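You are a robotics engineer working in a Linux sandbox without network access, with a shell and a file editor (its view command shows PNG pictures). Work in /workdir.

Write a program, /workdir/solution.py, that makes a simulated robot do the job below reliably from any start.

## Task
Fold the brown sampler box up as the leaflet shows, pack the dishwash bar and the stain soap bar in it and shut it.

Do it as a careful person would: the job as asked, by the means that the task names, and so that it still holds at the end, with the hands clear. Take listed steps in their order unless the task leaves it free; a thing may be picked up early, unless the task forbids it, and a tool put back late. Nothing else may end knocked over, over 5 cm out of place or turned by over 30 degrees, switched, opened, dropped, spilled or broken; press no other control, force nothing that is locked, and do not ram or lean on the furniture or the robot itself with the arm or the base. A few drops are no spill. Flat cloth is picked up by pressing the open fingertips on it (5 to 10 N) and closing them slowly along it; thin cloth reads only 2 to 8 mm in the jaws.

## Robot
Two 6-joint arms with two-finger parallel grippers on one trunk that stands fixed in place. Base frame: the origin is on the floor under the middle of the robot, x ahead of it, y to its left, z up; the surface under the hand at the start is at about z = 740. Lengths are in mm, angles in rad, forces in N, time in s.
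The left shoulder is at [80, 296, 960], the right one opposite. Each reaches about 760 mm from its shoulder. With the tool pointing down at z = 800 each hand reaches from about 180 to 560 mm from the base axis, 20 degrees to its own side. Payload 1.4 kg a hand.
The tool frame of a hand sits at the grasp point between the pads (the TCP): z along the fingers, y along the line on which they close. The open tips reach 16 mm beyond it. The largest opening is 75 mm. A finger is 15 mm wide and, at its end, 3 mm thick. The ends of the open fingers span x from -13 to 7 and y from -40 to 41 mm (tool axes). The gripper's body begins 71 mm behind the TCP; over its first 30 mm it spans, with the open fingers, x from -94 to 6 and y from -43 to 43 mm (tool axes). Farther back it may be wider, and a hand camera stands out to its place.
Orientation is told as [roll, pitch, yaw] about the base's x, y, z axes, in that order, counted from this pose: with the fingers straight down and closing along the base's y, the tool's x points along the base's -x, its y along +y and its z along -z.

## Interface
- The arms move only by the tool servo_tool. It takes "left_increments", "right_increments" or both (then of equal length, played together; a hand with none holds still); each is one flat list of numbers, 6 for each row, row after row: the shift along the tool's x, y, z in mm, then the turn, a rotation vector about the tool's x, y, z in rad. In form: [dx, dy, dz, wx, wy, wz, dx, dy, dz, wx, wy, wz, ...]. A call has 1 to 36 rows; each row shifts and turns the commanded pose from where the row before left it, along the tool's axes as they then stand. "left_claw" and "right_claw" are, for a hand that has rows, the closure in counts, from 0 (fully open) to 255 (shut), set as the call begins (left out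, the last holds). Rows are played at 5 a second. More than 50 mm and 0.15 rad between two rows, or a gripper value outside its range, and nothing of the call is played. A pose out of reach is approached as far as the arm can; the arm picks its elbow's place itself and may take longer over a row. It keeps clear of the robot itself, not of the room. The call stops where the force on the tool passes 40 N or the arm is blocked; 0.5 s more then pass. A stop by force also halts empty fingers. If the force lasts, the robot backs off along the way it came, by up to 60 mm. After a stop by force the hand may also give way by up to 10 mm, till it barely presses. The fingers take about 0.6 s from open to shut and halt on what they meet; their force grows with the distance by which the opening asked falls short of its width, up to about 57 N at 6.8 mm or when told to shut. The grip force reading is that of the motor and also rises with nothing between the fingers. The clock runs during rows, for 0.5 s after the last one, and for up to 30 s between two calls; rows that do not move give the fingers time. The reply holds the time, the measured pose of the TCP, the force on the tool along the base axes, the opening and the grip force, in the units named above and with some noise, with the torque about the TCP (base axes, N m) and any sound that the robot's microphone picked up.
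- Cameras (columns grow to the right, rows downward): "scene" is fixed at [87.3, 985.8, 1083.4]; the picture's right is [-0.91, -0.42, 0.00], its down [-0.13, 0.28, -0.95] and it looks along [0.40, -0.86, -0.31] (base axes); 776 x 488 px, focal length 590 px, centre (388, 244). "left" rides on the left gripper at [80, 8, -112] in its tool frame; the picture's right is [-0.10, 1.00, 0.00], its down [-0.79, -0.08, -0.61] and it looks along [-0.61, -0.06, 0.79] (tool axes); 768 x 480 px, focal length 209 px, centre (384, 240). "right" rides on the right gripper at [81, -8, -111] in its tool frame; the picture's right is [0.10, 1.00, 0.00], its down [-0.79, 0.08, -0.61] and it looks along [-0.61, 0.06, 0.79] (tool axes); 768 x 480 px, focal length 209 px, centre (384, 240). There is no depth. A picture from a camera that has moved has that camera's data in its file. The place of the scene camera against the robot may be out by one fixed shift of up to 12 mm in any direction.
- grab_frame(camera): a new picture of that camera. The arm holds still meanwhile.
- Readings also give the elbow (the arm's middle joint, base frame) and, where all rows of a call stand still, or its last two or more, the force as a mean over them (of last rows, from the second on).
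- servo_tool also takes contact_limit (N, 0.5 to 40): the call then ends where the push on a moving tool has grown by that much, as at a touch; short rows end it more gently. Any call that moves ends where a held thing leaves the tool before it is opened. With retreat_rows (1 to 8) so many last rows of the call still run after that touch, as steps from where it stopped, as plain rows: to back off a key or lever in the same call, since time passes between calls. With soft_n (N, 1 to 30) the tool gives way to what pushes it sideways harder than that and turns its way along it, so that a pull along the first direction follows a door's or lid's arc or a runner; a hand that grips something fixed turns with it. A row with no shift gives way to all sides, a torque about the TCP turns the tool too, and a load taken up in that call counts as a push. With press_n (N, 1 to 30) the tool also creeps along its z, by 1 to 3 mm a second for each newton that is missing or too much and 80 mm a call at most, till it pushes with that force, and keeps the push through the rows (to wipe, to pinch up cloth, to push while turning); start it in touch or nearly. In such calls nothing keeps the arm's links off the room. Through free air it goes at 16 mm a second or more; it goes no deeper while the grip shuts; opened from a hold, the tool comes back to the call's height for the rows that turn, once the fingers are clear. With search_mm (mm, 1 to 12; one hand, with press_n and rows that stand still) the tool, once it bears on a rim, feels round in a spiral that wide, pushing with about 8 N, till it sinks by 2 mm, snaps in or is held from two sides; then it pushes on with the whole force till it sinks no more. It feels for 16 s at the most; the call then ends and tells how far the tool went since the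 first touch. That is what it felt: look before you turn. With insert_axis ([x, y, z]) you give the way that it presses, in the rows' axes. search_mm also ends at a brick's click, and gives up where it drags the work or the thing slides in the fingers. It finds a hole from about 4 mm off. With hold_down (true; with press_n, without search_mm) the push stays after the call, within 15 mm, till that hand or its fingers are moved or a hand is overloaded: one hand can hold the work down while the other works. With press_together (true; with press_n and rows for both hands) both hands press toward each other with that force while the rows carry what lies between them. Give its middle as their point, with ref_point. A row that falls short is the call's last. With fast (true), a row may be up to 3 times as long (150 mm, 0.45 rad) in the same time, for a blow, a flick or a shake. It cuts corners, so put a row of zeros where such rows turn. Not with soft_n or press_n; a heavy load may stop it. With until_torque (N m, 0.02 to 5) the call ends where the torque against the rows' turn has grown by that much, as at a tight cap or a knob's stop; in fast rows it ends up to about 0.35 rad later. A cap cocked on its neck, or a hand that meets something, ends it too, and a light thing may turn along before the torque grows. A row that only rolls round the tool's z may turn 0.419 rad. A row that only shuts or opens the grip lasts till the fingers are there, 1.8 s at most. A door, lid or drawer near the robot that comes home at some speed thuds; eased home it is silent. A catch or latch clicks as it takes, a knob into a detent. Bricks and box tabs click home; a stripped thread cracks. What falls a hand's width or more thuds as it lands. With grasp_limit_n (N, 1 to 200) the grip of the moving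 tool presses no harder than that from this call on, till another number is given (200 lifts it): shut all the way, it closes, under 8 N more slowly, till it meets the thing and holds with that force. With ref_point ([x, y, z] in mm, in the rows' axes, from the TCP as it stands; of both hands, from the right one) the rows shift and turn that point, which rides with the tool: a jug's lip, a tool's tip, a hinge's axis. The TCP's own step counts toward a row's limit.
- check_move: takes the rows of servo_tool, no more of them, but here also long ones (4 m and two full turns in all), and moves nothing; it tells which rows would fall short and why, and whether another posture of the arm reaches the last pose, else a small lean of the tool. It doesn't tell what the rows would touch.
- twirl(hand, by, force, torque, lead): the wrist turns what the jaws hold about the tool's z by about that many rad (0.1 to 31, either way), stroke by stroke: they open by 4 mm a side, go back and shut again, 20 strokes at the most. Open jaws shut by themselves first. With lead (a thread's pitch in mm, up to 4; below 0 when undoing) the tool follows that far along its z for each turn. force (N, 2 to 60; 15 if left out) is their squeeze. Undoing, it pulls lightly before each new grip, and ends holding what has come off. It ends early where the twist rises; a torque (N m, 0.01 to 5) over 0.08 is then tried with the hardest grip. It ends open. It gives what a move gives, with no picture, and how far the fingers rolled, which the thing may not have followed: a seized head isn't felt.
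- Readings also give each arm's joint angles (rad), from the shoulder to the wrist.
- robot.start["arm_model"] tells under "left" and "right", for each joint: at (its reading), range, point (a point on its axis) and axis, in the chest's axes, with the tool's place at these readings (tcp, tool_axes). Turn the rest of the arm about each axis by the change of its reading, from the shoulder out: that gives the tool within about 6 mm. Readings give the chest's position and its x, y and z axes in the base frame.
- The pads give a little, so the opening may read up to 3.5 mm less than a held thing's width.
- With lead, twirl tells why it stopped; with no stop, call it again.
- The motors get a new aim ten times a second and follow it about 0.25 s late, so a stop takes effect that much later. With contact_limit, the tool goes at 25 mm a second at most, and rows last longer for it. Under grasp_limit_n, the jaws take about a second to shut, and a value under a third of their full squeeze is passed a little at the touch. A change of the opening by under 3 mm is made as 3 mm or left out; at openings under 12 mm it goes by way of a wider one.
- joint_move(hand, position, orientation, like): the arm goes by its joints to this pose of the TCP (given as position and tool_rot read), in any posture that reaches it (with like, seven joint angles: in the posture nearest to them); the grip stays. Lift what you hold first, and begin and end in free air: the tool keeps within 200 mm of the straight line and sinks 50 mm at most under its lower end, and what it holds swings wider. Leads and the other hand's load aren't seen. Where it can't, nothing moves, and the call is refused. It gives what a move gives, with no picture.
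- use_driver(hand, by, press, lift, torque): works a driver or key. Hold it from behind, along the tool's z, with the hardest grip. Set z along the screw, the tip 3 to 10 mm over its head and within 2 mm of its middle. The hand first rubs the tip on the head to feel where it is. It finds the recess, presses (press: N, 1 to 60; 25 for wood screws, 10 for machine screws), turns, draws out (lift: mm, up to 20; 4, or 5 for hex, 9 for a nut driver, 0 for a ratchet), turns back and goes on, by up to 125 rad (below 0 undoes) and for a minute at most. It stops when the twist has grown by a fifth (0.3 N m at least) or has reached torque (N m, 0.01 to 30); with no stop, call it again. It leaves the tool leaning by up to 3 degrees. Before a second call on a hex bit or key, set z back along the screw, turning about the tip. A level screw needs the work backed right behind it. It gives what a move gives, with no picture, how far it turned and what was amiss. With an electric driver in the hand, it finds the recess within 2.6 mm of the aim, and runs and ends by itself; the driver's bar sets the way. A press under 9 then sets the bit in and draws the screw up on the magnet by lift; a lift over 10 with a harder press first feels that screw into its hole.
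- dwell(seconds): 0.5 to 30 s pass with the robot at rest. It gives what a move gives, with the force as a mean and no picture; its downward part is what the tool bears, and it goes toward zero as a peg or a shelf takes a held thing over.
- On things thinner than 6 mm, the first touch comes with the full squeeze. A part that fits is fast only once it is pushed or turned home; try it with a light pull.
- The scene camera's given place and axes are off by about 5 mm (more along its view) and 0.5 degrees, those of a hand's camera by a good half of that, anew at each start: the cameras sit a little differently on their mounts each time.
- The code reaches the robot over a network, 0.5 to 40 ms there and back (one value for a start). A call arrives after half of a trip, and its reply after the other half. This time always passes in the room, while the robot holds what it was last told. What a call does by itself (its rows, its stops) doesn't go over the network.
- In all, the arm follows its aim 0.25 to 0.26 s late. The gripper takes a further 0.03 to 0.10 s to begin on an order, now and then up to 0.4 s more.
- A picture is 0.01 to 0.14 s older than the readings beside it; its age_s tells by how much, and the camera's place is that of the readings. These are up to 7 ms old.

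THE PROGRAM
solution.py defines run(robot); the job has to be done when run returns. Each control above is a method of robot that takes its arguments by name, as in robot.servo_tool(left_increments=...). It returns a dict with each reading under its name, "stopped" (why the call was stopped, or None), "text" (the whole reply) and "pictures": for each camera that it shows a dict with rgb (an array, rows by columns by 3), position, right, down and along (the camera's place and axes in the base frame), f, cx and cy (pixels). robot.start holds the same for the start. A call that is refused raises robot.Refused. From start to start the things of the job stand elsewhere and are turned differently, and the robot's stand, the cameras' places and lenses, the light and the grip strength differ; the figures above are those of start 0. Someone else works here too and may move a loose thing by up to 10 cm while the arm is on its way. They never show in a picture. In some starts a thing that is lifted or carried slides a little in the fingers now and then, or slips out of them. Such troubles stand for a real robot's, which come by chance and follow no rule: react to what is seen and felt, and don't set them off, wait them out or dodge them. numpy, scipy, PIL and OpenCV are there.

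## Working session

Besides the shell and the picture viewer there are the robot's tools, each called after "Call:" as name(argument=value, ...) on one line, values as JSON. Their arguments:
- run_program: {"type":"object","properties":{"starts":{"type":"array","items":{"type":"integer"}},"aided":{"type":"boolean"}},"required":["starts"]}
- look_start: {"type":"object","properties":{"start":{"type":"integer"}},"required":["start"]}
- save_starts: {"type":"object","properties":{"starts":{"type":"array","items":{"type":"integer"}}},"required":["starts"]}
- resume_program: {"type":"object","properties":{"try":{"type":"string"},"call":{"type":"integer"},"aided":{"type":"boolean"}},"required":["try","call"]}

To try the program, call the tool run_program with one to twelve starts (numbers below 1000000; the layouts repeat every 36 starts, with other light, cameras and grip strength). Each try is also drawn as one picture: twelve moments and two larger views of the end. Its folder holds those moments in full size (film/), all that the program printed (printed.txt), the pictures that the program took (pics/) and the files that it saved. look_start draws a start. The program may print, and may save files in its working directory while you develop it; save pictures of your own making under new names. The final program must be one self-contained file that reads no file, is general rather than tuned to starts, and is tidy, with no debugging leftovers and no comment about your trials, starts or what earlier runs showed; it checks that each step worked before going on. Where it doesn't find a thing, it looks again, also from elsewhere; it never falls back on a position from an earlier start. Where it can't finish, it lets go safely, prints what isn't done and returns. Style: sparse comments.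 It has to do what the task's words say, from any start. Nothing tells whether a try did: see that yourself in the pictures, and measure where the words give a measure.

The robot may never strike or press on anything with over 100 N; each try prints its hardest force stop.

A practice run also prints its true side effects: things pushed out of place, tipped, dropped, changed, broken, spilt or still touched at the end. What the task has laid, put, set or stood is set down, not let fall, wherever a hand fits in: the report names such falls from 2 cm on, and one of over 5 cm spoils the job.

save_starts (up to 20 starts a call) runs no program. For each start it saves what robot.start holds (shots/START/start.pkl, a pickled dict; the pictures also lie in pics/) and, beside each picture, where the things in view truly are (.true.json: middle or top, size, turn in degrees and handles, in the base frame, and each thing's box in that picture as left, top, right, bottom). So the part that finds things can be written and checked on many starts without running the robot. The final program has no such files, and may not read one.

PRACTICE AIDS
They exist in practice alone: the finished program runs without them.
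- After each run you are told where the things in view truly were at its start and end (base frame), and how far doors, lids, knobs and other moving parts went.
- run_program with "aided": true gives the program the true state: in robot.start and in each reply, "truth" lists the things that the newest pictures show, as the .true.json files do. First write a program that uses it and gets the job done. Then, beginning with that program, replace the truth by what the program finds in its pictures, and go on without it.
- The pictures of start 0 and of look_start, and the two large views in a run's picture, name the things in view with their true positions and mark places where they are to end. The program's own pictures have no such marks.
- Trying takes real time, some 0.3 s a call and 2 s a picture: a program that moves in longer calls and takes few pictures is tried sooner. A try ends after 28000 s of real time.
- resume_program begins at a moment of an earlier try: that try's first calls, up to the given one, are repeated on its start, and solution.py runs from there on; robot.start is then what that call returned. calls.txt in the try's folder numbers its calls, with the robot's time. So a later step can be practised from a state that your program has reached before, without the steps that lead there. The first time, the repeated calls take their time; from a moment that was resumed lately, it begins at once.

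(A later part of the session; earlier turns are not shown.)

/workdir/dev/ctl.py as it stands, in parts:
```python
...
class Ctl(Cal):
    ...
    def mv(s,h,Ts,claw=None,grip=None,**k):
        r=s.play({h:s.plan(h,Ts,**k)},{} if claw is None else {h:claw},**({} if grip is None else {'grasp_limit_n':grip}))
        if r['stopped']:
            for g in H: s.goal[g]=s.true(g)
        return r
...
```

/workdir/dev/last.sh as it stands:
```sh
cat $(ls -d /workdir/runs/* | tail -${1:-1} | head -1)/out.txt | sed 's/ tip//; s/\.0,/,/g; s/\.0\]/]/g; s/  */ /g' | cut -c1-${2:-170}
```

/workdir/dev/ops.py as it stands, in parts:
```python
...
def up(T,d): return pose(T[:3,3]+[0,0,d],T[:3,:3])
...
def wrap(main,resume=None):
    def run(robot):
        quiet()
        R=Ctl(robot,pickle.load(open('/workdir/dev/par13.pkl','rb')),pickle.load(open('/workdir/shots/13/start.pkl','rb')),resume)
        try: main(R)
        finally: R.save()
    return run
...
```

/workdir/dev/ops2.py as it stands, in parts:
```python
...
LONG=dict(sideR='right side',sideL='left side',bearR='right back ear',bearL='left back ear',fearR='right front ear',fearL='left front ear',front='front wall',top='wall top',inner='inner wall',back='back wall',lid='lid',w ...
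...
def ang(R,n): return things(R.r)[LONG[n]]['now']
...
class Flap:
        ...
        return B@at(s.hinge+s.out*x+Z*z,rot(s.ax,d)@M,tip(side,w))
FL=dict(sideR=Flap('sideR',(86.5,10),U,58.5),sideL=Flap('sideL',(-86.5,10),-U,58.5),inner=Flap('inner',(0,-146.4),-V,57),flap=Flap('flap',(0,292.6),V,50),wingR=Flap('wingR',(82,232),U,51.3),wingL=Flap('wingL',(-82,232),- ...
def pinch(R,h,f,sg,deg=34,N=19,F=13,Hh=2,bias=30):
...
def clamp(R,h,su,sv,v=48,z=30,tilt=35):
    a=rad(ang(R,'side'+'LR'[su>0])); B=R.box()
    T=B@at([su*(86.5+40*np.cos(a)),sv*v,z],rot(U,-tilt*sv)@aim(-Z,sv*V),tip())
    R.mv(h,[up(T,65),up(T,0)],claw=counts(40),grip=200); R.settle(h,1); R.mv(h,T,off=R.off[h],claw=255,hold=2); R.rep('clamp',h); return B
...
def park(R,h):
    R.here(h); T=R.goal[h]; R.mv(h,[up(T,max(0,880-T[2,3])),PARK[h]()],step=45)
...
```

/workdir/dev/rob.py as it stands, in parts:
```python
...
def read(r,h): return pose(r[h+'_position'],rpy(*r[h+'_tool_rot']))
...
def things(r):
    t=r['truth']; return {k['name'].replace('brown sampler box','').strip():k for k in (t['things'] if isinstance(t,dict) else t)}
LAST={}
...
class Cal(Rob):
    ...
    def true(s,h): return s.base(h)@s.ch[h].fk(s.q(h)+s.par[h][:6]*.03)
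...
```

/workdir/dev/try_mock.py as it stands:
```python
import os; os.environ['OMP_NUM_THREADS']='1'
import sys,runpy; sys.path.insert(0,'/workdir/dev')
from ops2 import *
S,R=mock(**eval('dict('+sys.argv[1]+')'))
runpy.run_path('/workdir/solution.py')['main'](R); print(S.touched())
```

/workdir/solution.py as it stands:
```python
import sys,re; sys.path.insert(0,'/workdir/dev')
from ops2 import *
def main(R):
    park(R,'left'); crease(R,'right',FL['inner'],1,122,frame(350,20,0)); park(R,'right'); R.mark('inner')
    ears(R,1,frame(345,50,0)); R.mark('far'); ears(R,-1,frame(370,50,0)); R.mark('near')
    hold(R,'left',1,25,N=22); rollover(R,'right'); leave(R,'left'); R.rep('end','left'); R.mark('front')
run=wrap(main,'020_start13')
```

View /workdir/runs/022_start13/film.png

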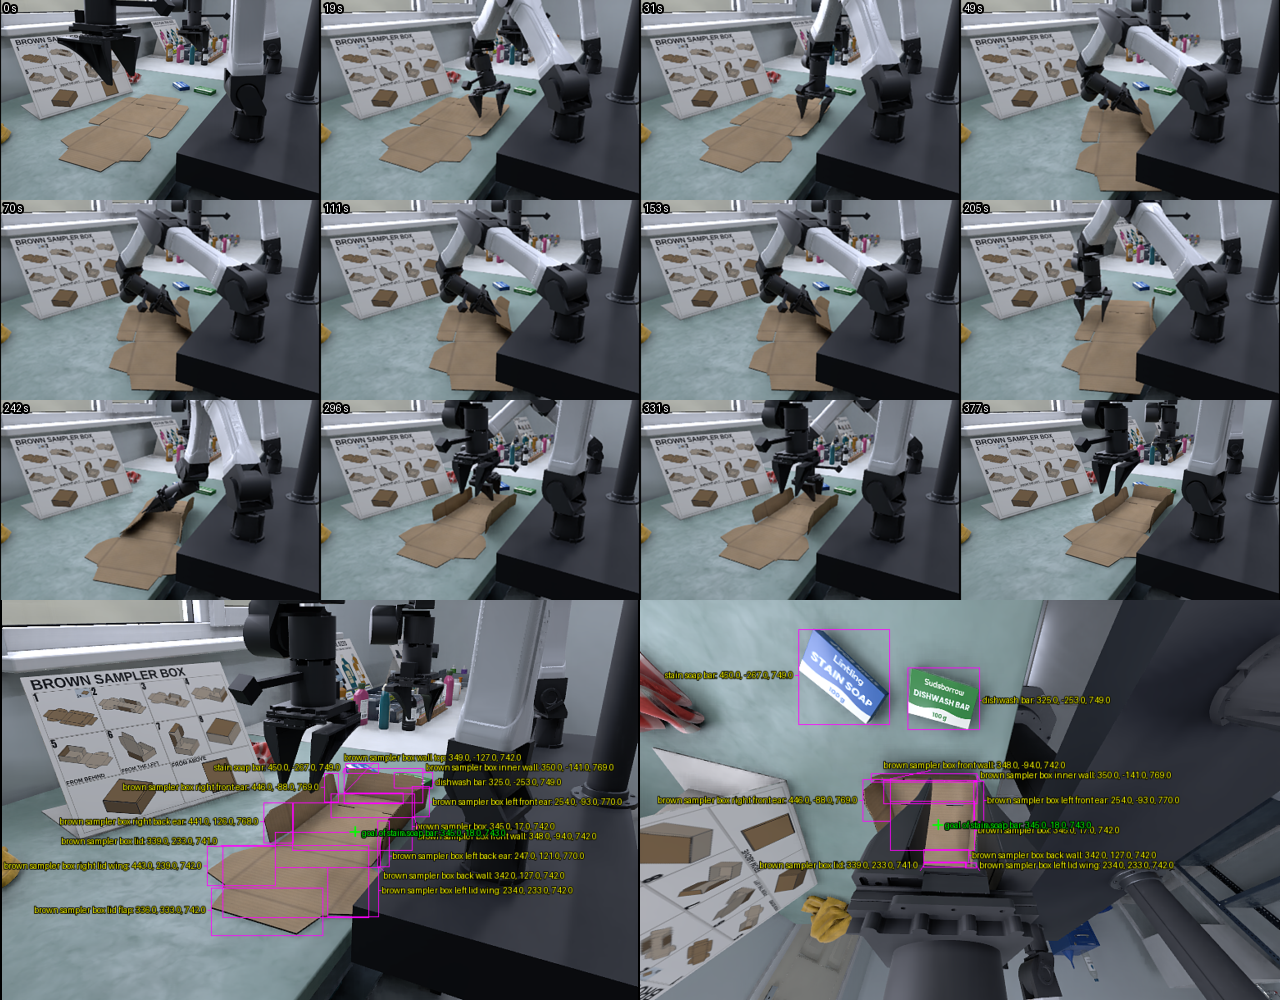

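```bash
cd /workdir; python3 - <<'E'
s=open('dev/rob.py').read()
s=s.replace("""    t=r['truth']; return {k['name'].replace('brown sampler box','').strip():k for k in (t['things'] if isinstance(t,dict) else t)}""","""    t=r['truth']; SEEN.update({k['name'].replace('brown sampler box','').strip():k for k in (t['things'] if isinstance(t,dict) else t)}); return dict(SEEN)
SEEN={}""")
open('dev/rob.py','w').write(s)
s=open('dev/ops2.py').read()
s=s.replace("Flap('inner',(0,-146.4)","Flap('inner',(-35,-146.4)")
open('dev/ops2.py','w').write(s)
E
sed -i "s/    park(R,'left'); crease/    things(R.r); park(R,'left'); crease/" solution.py
```

```text
(no output)
```

Call:
resume_program(try="020_start13", call=93, aided=true)

```text
start 13: the program ran to its end; ended at 508 s after 153 calls; force stops 3, the hardest at 48 N; side effects: none; picture: runs/023_start13/film.png
truly, at the start (base frame, mm): brown sampler box middle [452.0, 91.0, 741.0], turned 4.0 degrees; dishwash bar middle [325.0, -253.0, 749.0], turned 169.0 degrees; brown sampler box inside top [452.0, 93.0, 743.0], turned 4.0 degrees; stain soap bar middle [450.0, -267.0, 749.0], turned 138.0 degrees; brown sampler box left lid wing middle [331.0, 302.0, 741.0], turned to 0.0 degrees (shut 90.0, open 0.0); brown sampler box inner wall middle [466.0, -84.0, 741.0], turned to 0.0 degrees (shut 90.0, open 0.0); brown sampler box left front ear middle [346.0, -25.0, 741.0], turned to -0.0 degrees (shut 90.0, open 0.0); brown sampler box lid flap middle [428.0, 407.0, 741.0], turned to 0.0 degrees (shut 90.0, open 0.0); brown sampler box wall top middle [463.0, -52.0, 741.0], turned to -0.0 degrees (shut 90.0, open 0.0); brown sampler box lid middle [436.0, 307.0, 741.0], turned to 0.0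 degrees (shut 90.0, open 0.0); brown sampler box front wall middle [461.0, -20.0, 741.0], turned to -0.0 degrees (shut 90.0, open 0.0); brown sampler box left back ear middle [329.0, 189.0, 741.0], turned to 0.0 degrees (shut 90.0, open 0.0); brown sampler box left side middle [337.0, 82.0, 741.0], turned to -0.0 degrees (shut 90.0, open 0.0); brown sampler box back wall middle [444.0, 201.0, 741.0], turned to -0.0 degrees (shut 90.0, open 0.0); brown sampler box right lid wing middle [539.0, 318.0, 741.0], turned to 0.0 degrees (shut 90.0, open 0.0); brown sampler box right front ear middle [576.0, -7.0, 741.0], turned to -0.0 degrees (shut 90.0, open 0.0)
truly, at the end (base frame, mm): brown sampler box middle [375.0, 55.0, 741.0], turned -1.0 degrees; dishwash bar middle [325.0, -253.0, 749.0], turned 169.0 degrees; brown sampler box inside top [375.0, 57.0, 743.0], turned -1.0 degrees; stain soap bar middle [450.0, -267.0, 749.0], turned 138.0 degrees; brown sampler box inner wall middle [373.0, -52.0, 817.0], turned to 66.9 degrees (shut 90.0, open 0.0); brown sampler box wall top middle [373.0, -65.0, 790.0], turned to 1.5 degrees (shut 90.0, open 0.0); brown sampler box right back ear middle [437.0, 135.0, 774.0], turned to 85.3 degrees (shut 90.0, open 0.0); brown sampler box left front ear middle [311.0, -26.0, 775.0], turned to 83.0 degrees (shut 90.0, open 0.0); brown sampler box left back ear middle [314.0, 136.0, 775.0], turned to 85.7 degrees (shut 90.0, open 0.0); brown sampler box front wall middle [373.0, -45.0, 764.0], turned to 51.6 degrees (shut 90.0, open 0.0); brown sampler box right side middle [465.0, 54.0, 770.0], turned to 82.5 degrees (shut 90.0, open 0.0); brown sampler box left side middle [284.0, 56.0, 770.0], turned to 81.3 degrees (shut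 90.0, open 0.0); brown sampler box right front ear middle [435.0, -26.0, 774.0], turned to 85.7 degrees (shut 90.0, open 0.0); brown sampler box back wall middle [376.0, 166.0, 741.0], turned to 0.0 degrees (shut 90.0, open 0.0); brown sampler box lid middle [378.0, 271.0, 741.0], turned to -0.0 degrees (shut 90.0, open 0.0); brown sampler box right lid wing middle [482.0, 273.0, 742.0], turned to 0.2 degrees (shut 90.0, open 0.0)
truly, parts that move: brown sampler box left lid wing turns from 90 (shut) to 0 (open) degrees: 0 at the start, 0 to 0.4 on the way, 0.4 at the end; brown sampler box inner wall turns from 90 (shut) to 0 (open) degrees: 0 at the start, -0.3 to 117.4 on the way, 66.9 at the end; brown sampler box left front ear turns from 90 (shut) to 0 (open) degrees: -0 at the start, -11 to 156.2 on the way, 83 at the end; brown sampler box lid flap turns from 90 (shut) to 0 (open) degrees: 0 at the start, 0 to 0 on the way, 0 at the end; brown sampler box wall top turns from 90 (shut) to 0 (open) degrees: -0 at the start, -0.8 to 11.3 on the way, 1.5 at the end; brown sampler box lid turns from 90 (shut) to 0 (open) degrees: 0 at the start, -0.2 to 0.1 on the way, -0 at the end; brown sampler box front wall turns from 90 (shut) to 0 (open) degrees: -0 at the start, -0.5 to 93.6 on the way, 51.6 at the end; brown sampler box left back ear turns from 90 (shut) to 0 (open) degrees: 0 at the start, -11.3 to 161.9 on the way, 85.7 at the end
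```

```bash
cd /workdir; sh dev/last.sh
```

```text
unreachable left [504. 65.6 854.5] 7.6 [ 0.5 1.2 0.4 1.4 1.5 -1. ]
pinch inner -0>1 set 0.7 [-1. -5.]
pinch inner 1>25 set 6.7 [-1. 9.]
pinch inner 7>34 set 12.4 [0. 2.]
pinch inner 12>40 set 16.6 [0. 4.]
under r t361 [ -36.2 -172.9 6.9] [-5 -4 3] w59.0 g0 [405, 74, 742] -2.0 t0 risi=86 ribaea=-11 rifrea=-11 lesi=85 inwa=16 lebaea=-11 lefrea=-11 
bite r t362 [ -35.8 -186.9 18.1] [ 4 -3 22] w16.3 g60 [407, 87, 742] -3.0 t0 inwa=32 
risen r t364 [ -35. -157.5 44.7] [-3 -4 7] w2.2 g60 [407, 87, 742] -3.0 t1 wato=6 inwa=71 
bent r t367 [ -36.1 -128.1 39.8] [ 0 0 11] w2.2 g60 [345, 26, 742] 2.0 t0 wato=3 inwa=117 
bent r t372 [ -36.2 -144.3 45. ] [ 2 0 16] w2.2 g60 [343, 6, 742] 0.0 t0 wato=-0 inwa=92 
creased r t374 [ -29.8 -142.9 84. ] [ 0 1 -3] w40.2 g0 [346, 15, 742] 1.0 t0 wato=2 inwa=66 
MARK inner 378.0
clamp l t383 [86.6 49.3 26.5] [ 4 -1 1] w2.0 g60 [350, 12, 742] 2.0 t0 risi=90 
bear l t387 [85.9 49.9 24.7] [-6 3 7] w2.0 g60 [346, 49, 742] 0.0 t0 
ear1 r t392 [ 6.6 -76.9 30. ] [ 1 -1 -5] w56.2 g0 [345, 50, 741] -1.0 t0 rifrea=103 
off r t394 [ 35.4 -121. 78.4] [ 0 1 -4] w56.2 g0 [345, 50, 741] -1.0 t0 rifrea=51 
ear2 r t398 [ 98.3 -40.7 30.6] [-8 -5 3] w56.2 g0 [345, 50, 741] -1.0 t0 rifrea=164 
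squeeze r t400 [ 82. -48.2 26.7] [-3 -1 -2] w22.6 g0 [345, 50, 741] -1.0 t0 rifrea=160 
off r t402 [ 75.4 -94.2 76.8] [ 0 0 -4] w55.6 g0 [345, 50, 741] -1.0 t0 rifrea=86 
clamp r t406 [ 85.3 -47.6 29.6] [5 3 3] w2.2 g60 [347, 49, 741] 0.0 t0 
bear r t407 [ 84. -49.1 26.9] [-2 0 8] w2.2 g60 [347, 49, 742] 0.0 t0 
ear1 l t413 [ 5. 73.1 30.5] [ 1 2 -4] w56.0 g0 [347, 48, 742] 0.0 t0 ribaea=106 
off l t415 [ 33. 119.9 75.7] [ 0 0 -3] w56.0 g0 [347, 49, 741] 0.0 t0 ribaea=52 
ear2 l t419 [100. 37.3 29.3] [-6 3 1] w56.2 g0 [347, 49, 742] 0.0 t0 ribaea=165 
squeeze l t421 [80.7 42.3 24.4] [-2 1 -2] w28.9 g0 [347, 49, 742] 0.0 t0 ribaea=157 
off l t423 [76.7 90. 76.5] [ 0 -2 -4] w55.9 g0 [347, 49, 741] 0.0 t0 ribaea=86 
MARK far 425.0
clamp l t429 [-88.9 45.4 30.3] [-2 0 0] w2.0 g60 [351, 49, 742] 1.0 t0 risi=88 rifrea=79 lesi=89 
bear l t433 [-89.3 45.4 28.8] [-4 4 11] w2.0 g60 [369, 52, 741] 0.0 t0 
ear1 r t438 [ -9.5 -72.1 34.9] [-4 -5 3] w56.0 g0 [370, 52, 741] 1.0 t0 lefrea=104 
off r t440 [ -26.6 -121.5 75.1] [ 0 0 -4] w56.0 g0 [370, 52, 741] 1.0 t0 lefrea=51 
ear2 r t444 [-98.2 -41.2 29.6] [ 4 2 -2] w56.2 g1 [370, 52, 741] 1.0 t0 inwa=62 lefrea=156 
squeeze r t446 [-82.2 -46.5 30.9] [-2 -2 1] w28.3 g0 [370, 52, 741] 0.0 t0 lefrea=154 
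off r t448 [-65.4 -93.5 78.3] [-1 1 -4] w55.4 g0 [370, 52, 741] 0.0 t0 lefrea=83 
clamp r t452 [-88.3 -45.9 29.3] [-4 -4 3] w2.0 g60 [371, 52, 741] 1.0 t0 
bear r t452 [-89.4 -46.1 28.7] [-4 -3 12] w2.0 g60 [371, 52, 742] 1.0 t0 
ear1 l t459 [-12. 70.1 31.9] [-4 2 1] w56.2 g0 [373, 51, 742] 0.0 t0 lebaea=110 
off l t460 [-25.8 119.7 75.3] [ 0 0 -2] w56.2 g0 [373, 51, 742] 0.0 t0 lebaea=54 
ear2 l t465 [-100.6 41. 29.2] [ 4 0 -2] w56.2 g0 [373, 51, 742] 0.0 t0 lebaea=162 
squeeze l t467 [-82.8 43.7 30. ] [-3 0 1] w22.6 g0 [373, 51, 742] 0.0 t0 
off l t469 [-65.4 92.5 76.6] [ 0 -2 -3] w55.4 g0 [373, 51, 742] 0.0 t0 lebaea=86 
MARK near 470.8
hold l t475 [-2.6 21.9 0.7] [-1 3 26] w74.4 g0 [374, 49, 741] 0.0 t0 lefrea=76 
lift r t483 [-18.5 -96.8 62.3] [ 1 1 -4] w0.0 g45 [374, 49, 741] 0.0 t0 inwa=67 
lifted r t484 [ -18. -183.7 50.1] [ 4 1 -4] w0.0 g45 [374, 49, 741] 0.0 t0 wato=-1 inwa=54 
lift r t489 [-22.7 -97.9 60.4] [ 0 -1 -4] w0.0 g46 [374, 49, 741] 0.0 t0 wato=1 inwa=69 
lifted r t490 [ -19.8 -193.7 51. ] [ 6 -1 -4] w0.0 g46 [374, 49, 741] 0.0 t0 inwa=56 
STOP stopped in row 4 (right hand): the force on the tool passed its limit at 40 N (the re
upright r t496 [-22.6 -61.8 85.4] [ 1 -6 2] w74.9 g1 [374, 50, 741] 0.0 t0 risi=83 rifrea=100 frwa=91 lesi=81 lefrea=97 
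v95 r t498 [-18.5 -57.7 64.7] [-5 -8 3] w59.2 g2 [374, 51, 741] 0.0 t0 rifrea=126 frwa=94 inwa=63 lefrea=115 
v115 r t499 [-18.7 -59.6 49.1] [-2 -6 8] w48.6 g12 [374, 51, 741] 0.0 t0 rifrea=113 wato=4 inwa=91 lefrea=106 
v135 r t501 [-22.7 -62.6 45.8] [ 3 -19 31] w37.9 g6 [374, 52, 741] 0.0 t0 wato=11 inwa=87 
STOP stopped in row 2 (right hand): the force on the tool passed its limit at 48 N (the re
v155 r t502 [-21.3 -66.8 55.2] [ 3 -10 24] w27.2 g21 [375, 53, 741] 0.0 t0 rifrea=111 wato=-1 inwa=99 
STOP stopped in row 3 (right hand): the force on the tool passed its limit at 41 N (the re
squeeze r t503 [-19.8 -70.4 63.5] [ 5 0 10] w21.7 g3 [374, 54, 741] -1.0 t0 rifrea=105 frwa=91 inwa=91 lefrea=100 
off r t506 [-19.8 -68.3 124.8] [ 2 1 -3] w39.8 g0 [375, 55, 741] -1.0 t0 rifrea=86 frwa=52 wato=2 inwa=67 lefrea=83 
end l t508 [ 4.6 12.5 95.3] [ 0 0 -2] w74.5 g0 [375, 55, 741] -1.0 t0 
MARK front 507.6
```

```bash
cd /workdir; cat > solution.py <<'E'
import sys,re; sys.path.insert(0,'/workdir/dev')
from ops2 import *
def main(R):
    things(R.r); park(R,'left'); h='left'
    clamp(R,h,-1,1,v=40,tilt=0); T=R.goal[h]
    for d in (10,25,45,80,120):
        R.mv(h,up(T,d),hold=4,step=8); th=things(R.r); print(d,R.true(h)[2,3].round(1),th['']['centre'],th['']['tilt'],len(R.r['truth']),' '.join(f"{n}={ang(R,n):.1f}" for n in ('sideL','sideR','back','lid','flap','wingL','wingR','front','top','inner','bearL')))
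run=wrap(main,'020_start13')
E
for k in .06 .12; do python3 dev/try_mock.py "box=(406,58,1),k=$k,sets=dict(sideR=86,sideL=86,bearR=-11,bearL=-11,fearR=-11,fearL=-11)" | cut -c1-190 | head -6 | tail -5; done
```

```text
10 794.8 [402.0, 59.0, 748.0] 3 17 sideL=88.2 sideR=85.5 back=-4.0 lid=1.9 flap=0.1 wingL=-0.9 wingR=1.9 front=0.8 top=-0.0 inner=0.1 bearL=-11.0
25 810.0 [401.0, 60.0, 759.0] 9 17 sideL=81.8 sideR=85.3 back=-5.5 lid=0.0 flap=-0.3 wingL=-0.8 wingR=7.3 front=2.5 top=-0.1 inner=0.1 bearL=-11.0
45 829.9 [398.0, 61.0, 774.0] 17 17 sideL=74.1 sideR=84.9 back=-6.1 lid=-0.9 flap=-1.0 wingL=-0.8 wingR=11.0 front=0.4 top=0.7 inner=0.8 bearL=-11.0
80 863.6 [394.0, 60.0, 796.0] 27 17 sideL=63.7 sideR=84.5 back=-5.5 lid=-0.8 flap=-0.9 wingL=-0.7 wingR=10.5 front=-3.8 top=-0.5 inner=-0.3 bearL=-11.0
120 903.5 [390.0, 59.0, 829.0] 32 17 sideL=58.7 sideR=84.3 back=-11.6 lid=-3.4 flap=-0.8 wingL=-0.7 wingR=8.9 front=-5.3 top=-1.4 inner=-1.1 bearL=-11.0
10 794.8 [402.0, 59.0, 752.0] 5 17 sideL=85.9 sideR=85.8 back=-4.4 lid=-0.8 flap=0.7 wingL=-0.4 wingR=2.3 front=2.5 top=-0.1 inner=0.0 bearL=-11.0
25 809.8 [400.0, 60.0, 764.0] 11 17 sideL=79.9 sideR=85.6 back=-4.2 lid=-1.2 flap=-0.5 wingL=-0.4 wingR=4.0 front=1.1 top=0.5 inner=0.5 bearL=-11.0
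45 828.8 [399.0, 59.0, 776.0] 16 17 sideL=74.7 sideR=85.3 back=-3.7 lid=-1.0 flap=-0.4 wingL=-0.4 wingR=3.8 front=-0.9 top=0.3 inner=0.4 bearL=-11.0
80 863.5 [397.0, 59.0, 803.0] 22 17 sideL=68.3 sideR=85.4 back=-6.4 lid=-2.9 flap=-0.5 wingL=-0.4 wingR=3.0 front=-2.9 top=-0.8 inner=-0.6 bearL=-11.0
120 904.0 [393.0, 60.0, 838.0] 26 17 sideL=64.7 sideR=85.3 back=-13.8 lid=-5.5 flap=-0.4 wingL=-0.4 wingR=1.5 front=-2.8 top=-0.8 inner=-0.6 bearL=-11.0
```

Call:
resume_program(try="020_start13", call=91, aided=true)

```text
start 13: the program ran to its end; ended at 298 s after 9 calls; force stops 1, the hardest at 40 N; side effects: sampler left side is still touched; picture: runs/024_start13/film.png
truly, at the start (base frame, mm): brown sampler box middle [452.0, 91.0, 741.0], turned 4.0 degrees; dishwash bar middle [325.0, -253.0, 749.0], turned 169.0 degrees; brown sampler box inside top [452.0, 93.0, 743.0], turned 4.0 degrees; stain soap bar middle [450.0, -267.0, 749.0], turned 138.0 degrees; brown sampler box left lid wing middle [331.0, 302.0, 741.0], turned to 0.0 degrees (shut 90.0, open 0.0); brown sampler box inner wall middle [466.0, -84.0, 741.0], turned to 0.0 degrees (shut 90.0, open 0.0); brown sampler box left front ear middle [346.0, -25.0, 741.0], turned to -0.0 degrees (shut 90.0, open 0.0); brown sampler box lid flap middle [428.0, 407.0, 741.0], turned to 0.0 degrees (shut 90.0, open 0.0); brown sampler box wall top middle [463.0, -52.0, 741.0], turned to -0.0 degrees (shut 90.0, open 0.0); brown sampler box lid middle [436.0, 307.0, 741.0], turned to 0.0 degrees (shut 90.0, open 0.0); brown sampler box front wall middle [461.0, -20.0, 741.0], turned to -0.0 degrees (shut 90.0, open 0.0); brown sampler box left back ear middle [329.0,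 189.0, 741.0], turned to 0.0 degrees (shut 90.0, open 0.0); brown sampler box left side middle [337.0, 82.0, 741.0], turned to -0.0 degrees (shut 90.0, open 0.0); brown sampler box back wall middle [444.0, 201.0, 741.0], turned to -0.0 degrees (shut 90.0, open 0.0); brown sampler box right lid wing middle [539.0, 318.0, 741.0], turned to 0.0 degrees (shut 90.0, open 0.0); brown sampler box right front ear middle [576.0, -7.0, 741.0], turned to -0.0 degrees (shut 90.0, open 0.0)
truly, at the end (base frame, mm): brown sampler box middle [391.0, 59.0, 813.0], turned 1.0 degrees; dishwash bar middle [325.0, -253.0, 749.0], turned 169.0 degrees; brown sampler box inside top [392.0, 61.0, 815.0], turned 1.0 degrees; stain soap bar middle [450.0, -267.0, 749.0], turned 138.0 degrees; brown sampler box left side middle [318.0, 57.0, 889.0], turned to 57.7 degrees (shut 90.0, open 0.0); brown sampler box left back ear middle [310.0, 164.0, 890.0], turned to -11.3 degrees (shut 90.0, open 0.0); brown sampler box back wall middle [388.0, 170.0, 814.0], turned to -1.0 degrees (shut 90.0, open 0.0); brown sampler box left front ear middle [315.0, -50.0, 888.0], turned to -11.0 degrees (shut 90.0, open 0.0); brown sampler box inner wall middle [394.0, -116.0, 812.0], turned to -0.0 degrees (shut 90.0, open 0.0); brown sampler box left lid wing middle [297.0, 276.0, 869.0], turned to 0.4 degrees (shut 90.0, open 0.0); brown sampler box front wall middle [393.0, -52.0, 813.0], turned to -0.0 degrees (shut 90.0, open 0.0); brown sampler box right side middle [481.0, 61.0, 790.0], turned to 86.3 degrees (shut 90.0, open 0.0); brown sampler box wall top middle [394.0, -84.0, 812.0], turned to 0.0 degrees (shut 90.0, open 0.0); brown sampler box lid middle [385.0, 275.0, 813.0], turned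 to -0.0 degrees (shut 90.0, open 0.0); brown sampler box right back ear middle [483.0, 168.0, 787.0], turned to -11.1 degrees (shut 90.0, open 0.0); brown sampler box right front ear middle [487.0, -46.0, 786.0], turned to -10.9 degrees (shut 90.0, open 0.0)
truly, parts that move: brown sampler box left lid wing turns from 90 (shut) to 0 (open) degrees: 0 at the start, 0 to 0.4 on the way, 0.4 at the end; brown sampler box inner wall turns from 90 (shut) to 0 (open) degrees: 0 at the start, -0.1 to 0 on the way, -0 at the end; brown sampler box left front ear turns from 90 (shut) to 0 (open) degrees: -0 at the start, -24.3 to -0 on the way, -11 at the end; brown sampler box lid flap turns from 90 (shut) to 0 (open) degrees: 0 at the start, 0 to 0 on the way, 0 at the end; brown sampler box wall top turns from 90 (shut) to 0 (open) degrees: -0 at the start, -0.1 to -0 on the way, 0 at the end; brown sampler box lid turns from 90 (shut) to 0 (open) degrees: 0 at the start, -0.6 to 0.9 on the way, -0 at the end; brown sampler box front wall turns from 90 (shut) to 0 (open) degrees: -0 at the start, -0 to 0.8 on the way, -0 at the end; brown sampler box left back ear turns from 90 (shut) to 0 (open) degrees: 0 at the start, -24.6 to 0.1 on the way, -11.3 at the end
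```

```bash
cd /workdir; sh dev/last.sh 1 200
```

```text
unreachable left [504.3 65.5 854.6] 9.5 [ 0.5 1.2 0.5 1.4 1.5 -1. ]
clamp l t288 [-89.1 38.1 28. ] [ 1 -2 1] w2.0 g60 [406, 59, 741] 1.0 t0 risi=86 ribaea=-11 rifrea=-11 lesi=90 lebaea=-11 lefrea=-11 
10 792.5 [405, 59, 747] 3 16 sideL=87.1 sideR=86.3 back=0.0 lid=-0.0 flap=0.0 wingL=0.4 wingR=0.2 front=-0.0 top=0.0 inner=-0.0 bearL=-11.3
25 806.8 [404, 59, 755] 7 16 sideL=83.4 sideR=86.3 back=0.0 lid=-0.0 flap=0.0 wingL=0.4 wingR=0.2 front=-0.0 top=0.0 inner=-0.0 bearL=-11.3
45 826.5 [403, 59, 767] 12 16 sideL=78.2 sideR=86.3 back=-0.0 lid=-0.0 flap=0.0 wingL=0.4 wingR=0.2 front=-0.0 top=0.0 inner=-0.0 bearL=-11.3
80 860.5 [399, 60, 788] 21 16 sideL=68.9 sideR=86.3 back=-0.2 lid=-0.0 flap=0.0 wingL=0.4 wingR=0.2 front=-0.0 top=0.0 inner=-0.0 bearL=-11.3
120 901.8 [391, 59, 813] 33 16 sideL=57.7 sideR=86.3 back=-1.0 lid=-0.0 flap=0.0 wingL=0.4 wingR=0.2 front=-0.0 top=0.0 inner=-0.0 bearL=-11.3
```

```bash
cd /workdir; ls runs/023_start13/film; python3 - <<'E'
import sys; sys.path.insert(0,'dev')
from ops2 import *
L=pickle.load(open('runs/023_start13/log.pkl','rb'))
for k,c,r in L:
    th={t['name'].replace('brown sampler box','').strip():t for t in r['truth']} if not isinstance(r['truth'],dict) else None
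    g=lambda n:round(th[LONG[n]]['now']) if LONG[n] in th else '-'
    if r['time_s']>474: print(r['time_s'],*[f'{n}={g(n)}' for n in ('sideL','sideR','fearL','fearR','front','top','inner')],np.array(r['right_force']),r['right_gripper_width'],r['stopped'] and r['stopped'][:200])
E
grep -n " 47[0-9]\.\| 42[45]\.\| 378" runs/023_start13/calls.txt
```

```text
00_281s.png
01_281s.png
02_297s.png
03_313s.png
04_331s.png
05_349s.png
06_392s.png
07_413s.png
08_435s.png
09_459s.png
10_484s.png
11_508s.png
474.4 sideL=88 sideR=88 fearL=76 fearR=80 front=0 top=1 inner=62 [ 0.1  0.8 -3.4] 40.0 None
475.3 sideL=88 sideR=88 fearL=76 fearR=80 front=0 top=1 inner=62 [ 0.8  0.8 -2.8] 40.0 None
479.0 sideL=88 sideR=88 fearL=76 fearR=80 front=0 top=1 inner=62 [-0.2  0.1  1.9] 0.0 None
479.8 sideL=88 sideR=88 fearL=76 fearR=80 front=0 top=1 inner=62 [ 0.1 -0.9  2.8] 0.0 None
481.1 sideL=88 sideR=88 fearL=76 fearR=80 front=3 top=5 inner=93 [ 0.3 -6.5 -3.1] 0.0 None
482.8 sideL=88 sideR=88 fearL=76 fearR=80 front=0 top=1 inner=67 [ 0.7  0.9 -4.1] 0.0 None
483.9 sideL=88 sideR=88 fearL=76 fearR=80 front=0 top=-1 inner=54 [ 4.5  0.6 -4.3] 0.0 None
485.4 sideL=88 sideR=88 fearL=76 fearR=80 front=0 top=-1 inner=54 [-1.5 -0.4  2.8] 0.0 None
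486.2 sideL=88 sideR=88 fearL=76 fearR=80 front=0 top=-1 inner=54 [-0.6  0.2  2.8] 0.0 None
487.5 sideL=88 sideR=88 fearL=76 fearR=80 front=3 top=6 inner=94 [ 1.6 -6.9 -3.9] 0.0 None
489.2 sideL=88 sideR=88 fearL=76 fearR=80 front=0 top=1 inner=69 [ 0.  -0.6 -4.1] 0.0 None
490.5 sideL=88 sideR=88 fearL=76 fearR=80 front=0 top=-1 inner=56 [ 5.7 -0.9 -3.7] 0.0 None
492.0 sideL=88 sideR=88 fearL=76 fearR=80 front=0 top=-1 inner=56 [ 0.  -0.8  1.4] 74.6 None
492.8 sideL=88 sideR=88 fearL=76 fearR=80 front=0 top=-1 inner=56 [0.1 0.1 3.2] 74.6 None
494.0 sideL=88 sideR=88 fearL=76 fearR=80 front=4 top=0 inner=56 [ 3.8  1.4 -1.4] 74.5 stopped in row 4 (right hand): the force on the tool passed its limit at 40 N (the readings are from after the stop); the commanded pose is now the measured one
494.9 sideL=85 sideR=86 fearL=78 fearR=80 front=34 top=1 inner=56 [ 5.  -3.3 -4.9] 74.9 None
495.8 sideL=81 sideR=83 fearL=91 fearR=92 front=91 top=1 inner=56 [ 1.  -5.4 -1.2] 74.9 None
496.5 sideL=81 sideR=83 fearL=97 fearR=100 front=91 top=1 inner=56 [ 1.1 -5.7  2.1] 74.9 None
497.6 sideL=80 sideR=82 fearL=115 fearR=126 front=94 top=1 inner=63 [-4.6 -7.5  2.8] 59.2 None
499.4 sideL=80 sideR=82 fearL=106 fearR=113 front=93 top=4 inner=91 [-2.1 -6.3  7.7] 48.6 None
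501.0 sideL=81 sideR=82 fearL=107 fearR=114 front=93 top=11 inner=87 [  3.4 -19.3  30.9] 37.9 None
501.9 sideL=81 sideR=82 fearL=105 fearR=111 front=92 top=-1 inner=99 [  3.4 -10.   23.5] 27.2 stopped in row 2 (right hand): the force on the tool passed its limit at 48 N (the readings are from after the stop); the commanded pose is now the measured one
502.8 sideL=81 sideR=82 fearL=100 fearR=105 front=91 top=0 inner=91 [5.1 0.  9.9] 21.7 stopped in row 3 (right hand): the force on the tool passed its limit at 41 N (the readings are from after the stop); the commanded pose is now the measured one
505.2 sideL=81 sideR=82 fearL=88 fearR=88 front=84 top=4 inner=90 [ 1.1 -1.6  4.8] 39.8 None
506.3 sideL=81 sideR=82 fearL=83 fearR=86 front=52 top=2 inner=67 [ 1.8  0.8 -3.4] 39.8 None
507.6 sideL=81 sideR=82 fearL=83 fearR=86 front=52 top=2 inner=67 [ 1.   0.1 -4.1] 39.8 None
152:152 378.0 s servo_tool
185:185 425.0 s servo_tool
218:218 470.8 s servo_tool
219:219 472.8 s servo_tool
220:220 473.5 s servo_tool
221:221 474.4 s servo_tool
222:222 475.3 s servo_tool
223:223 479.0 s servo_tool
224:224 479.8 s servo_tool
```

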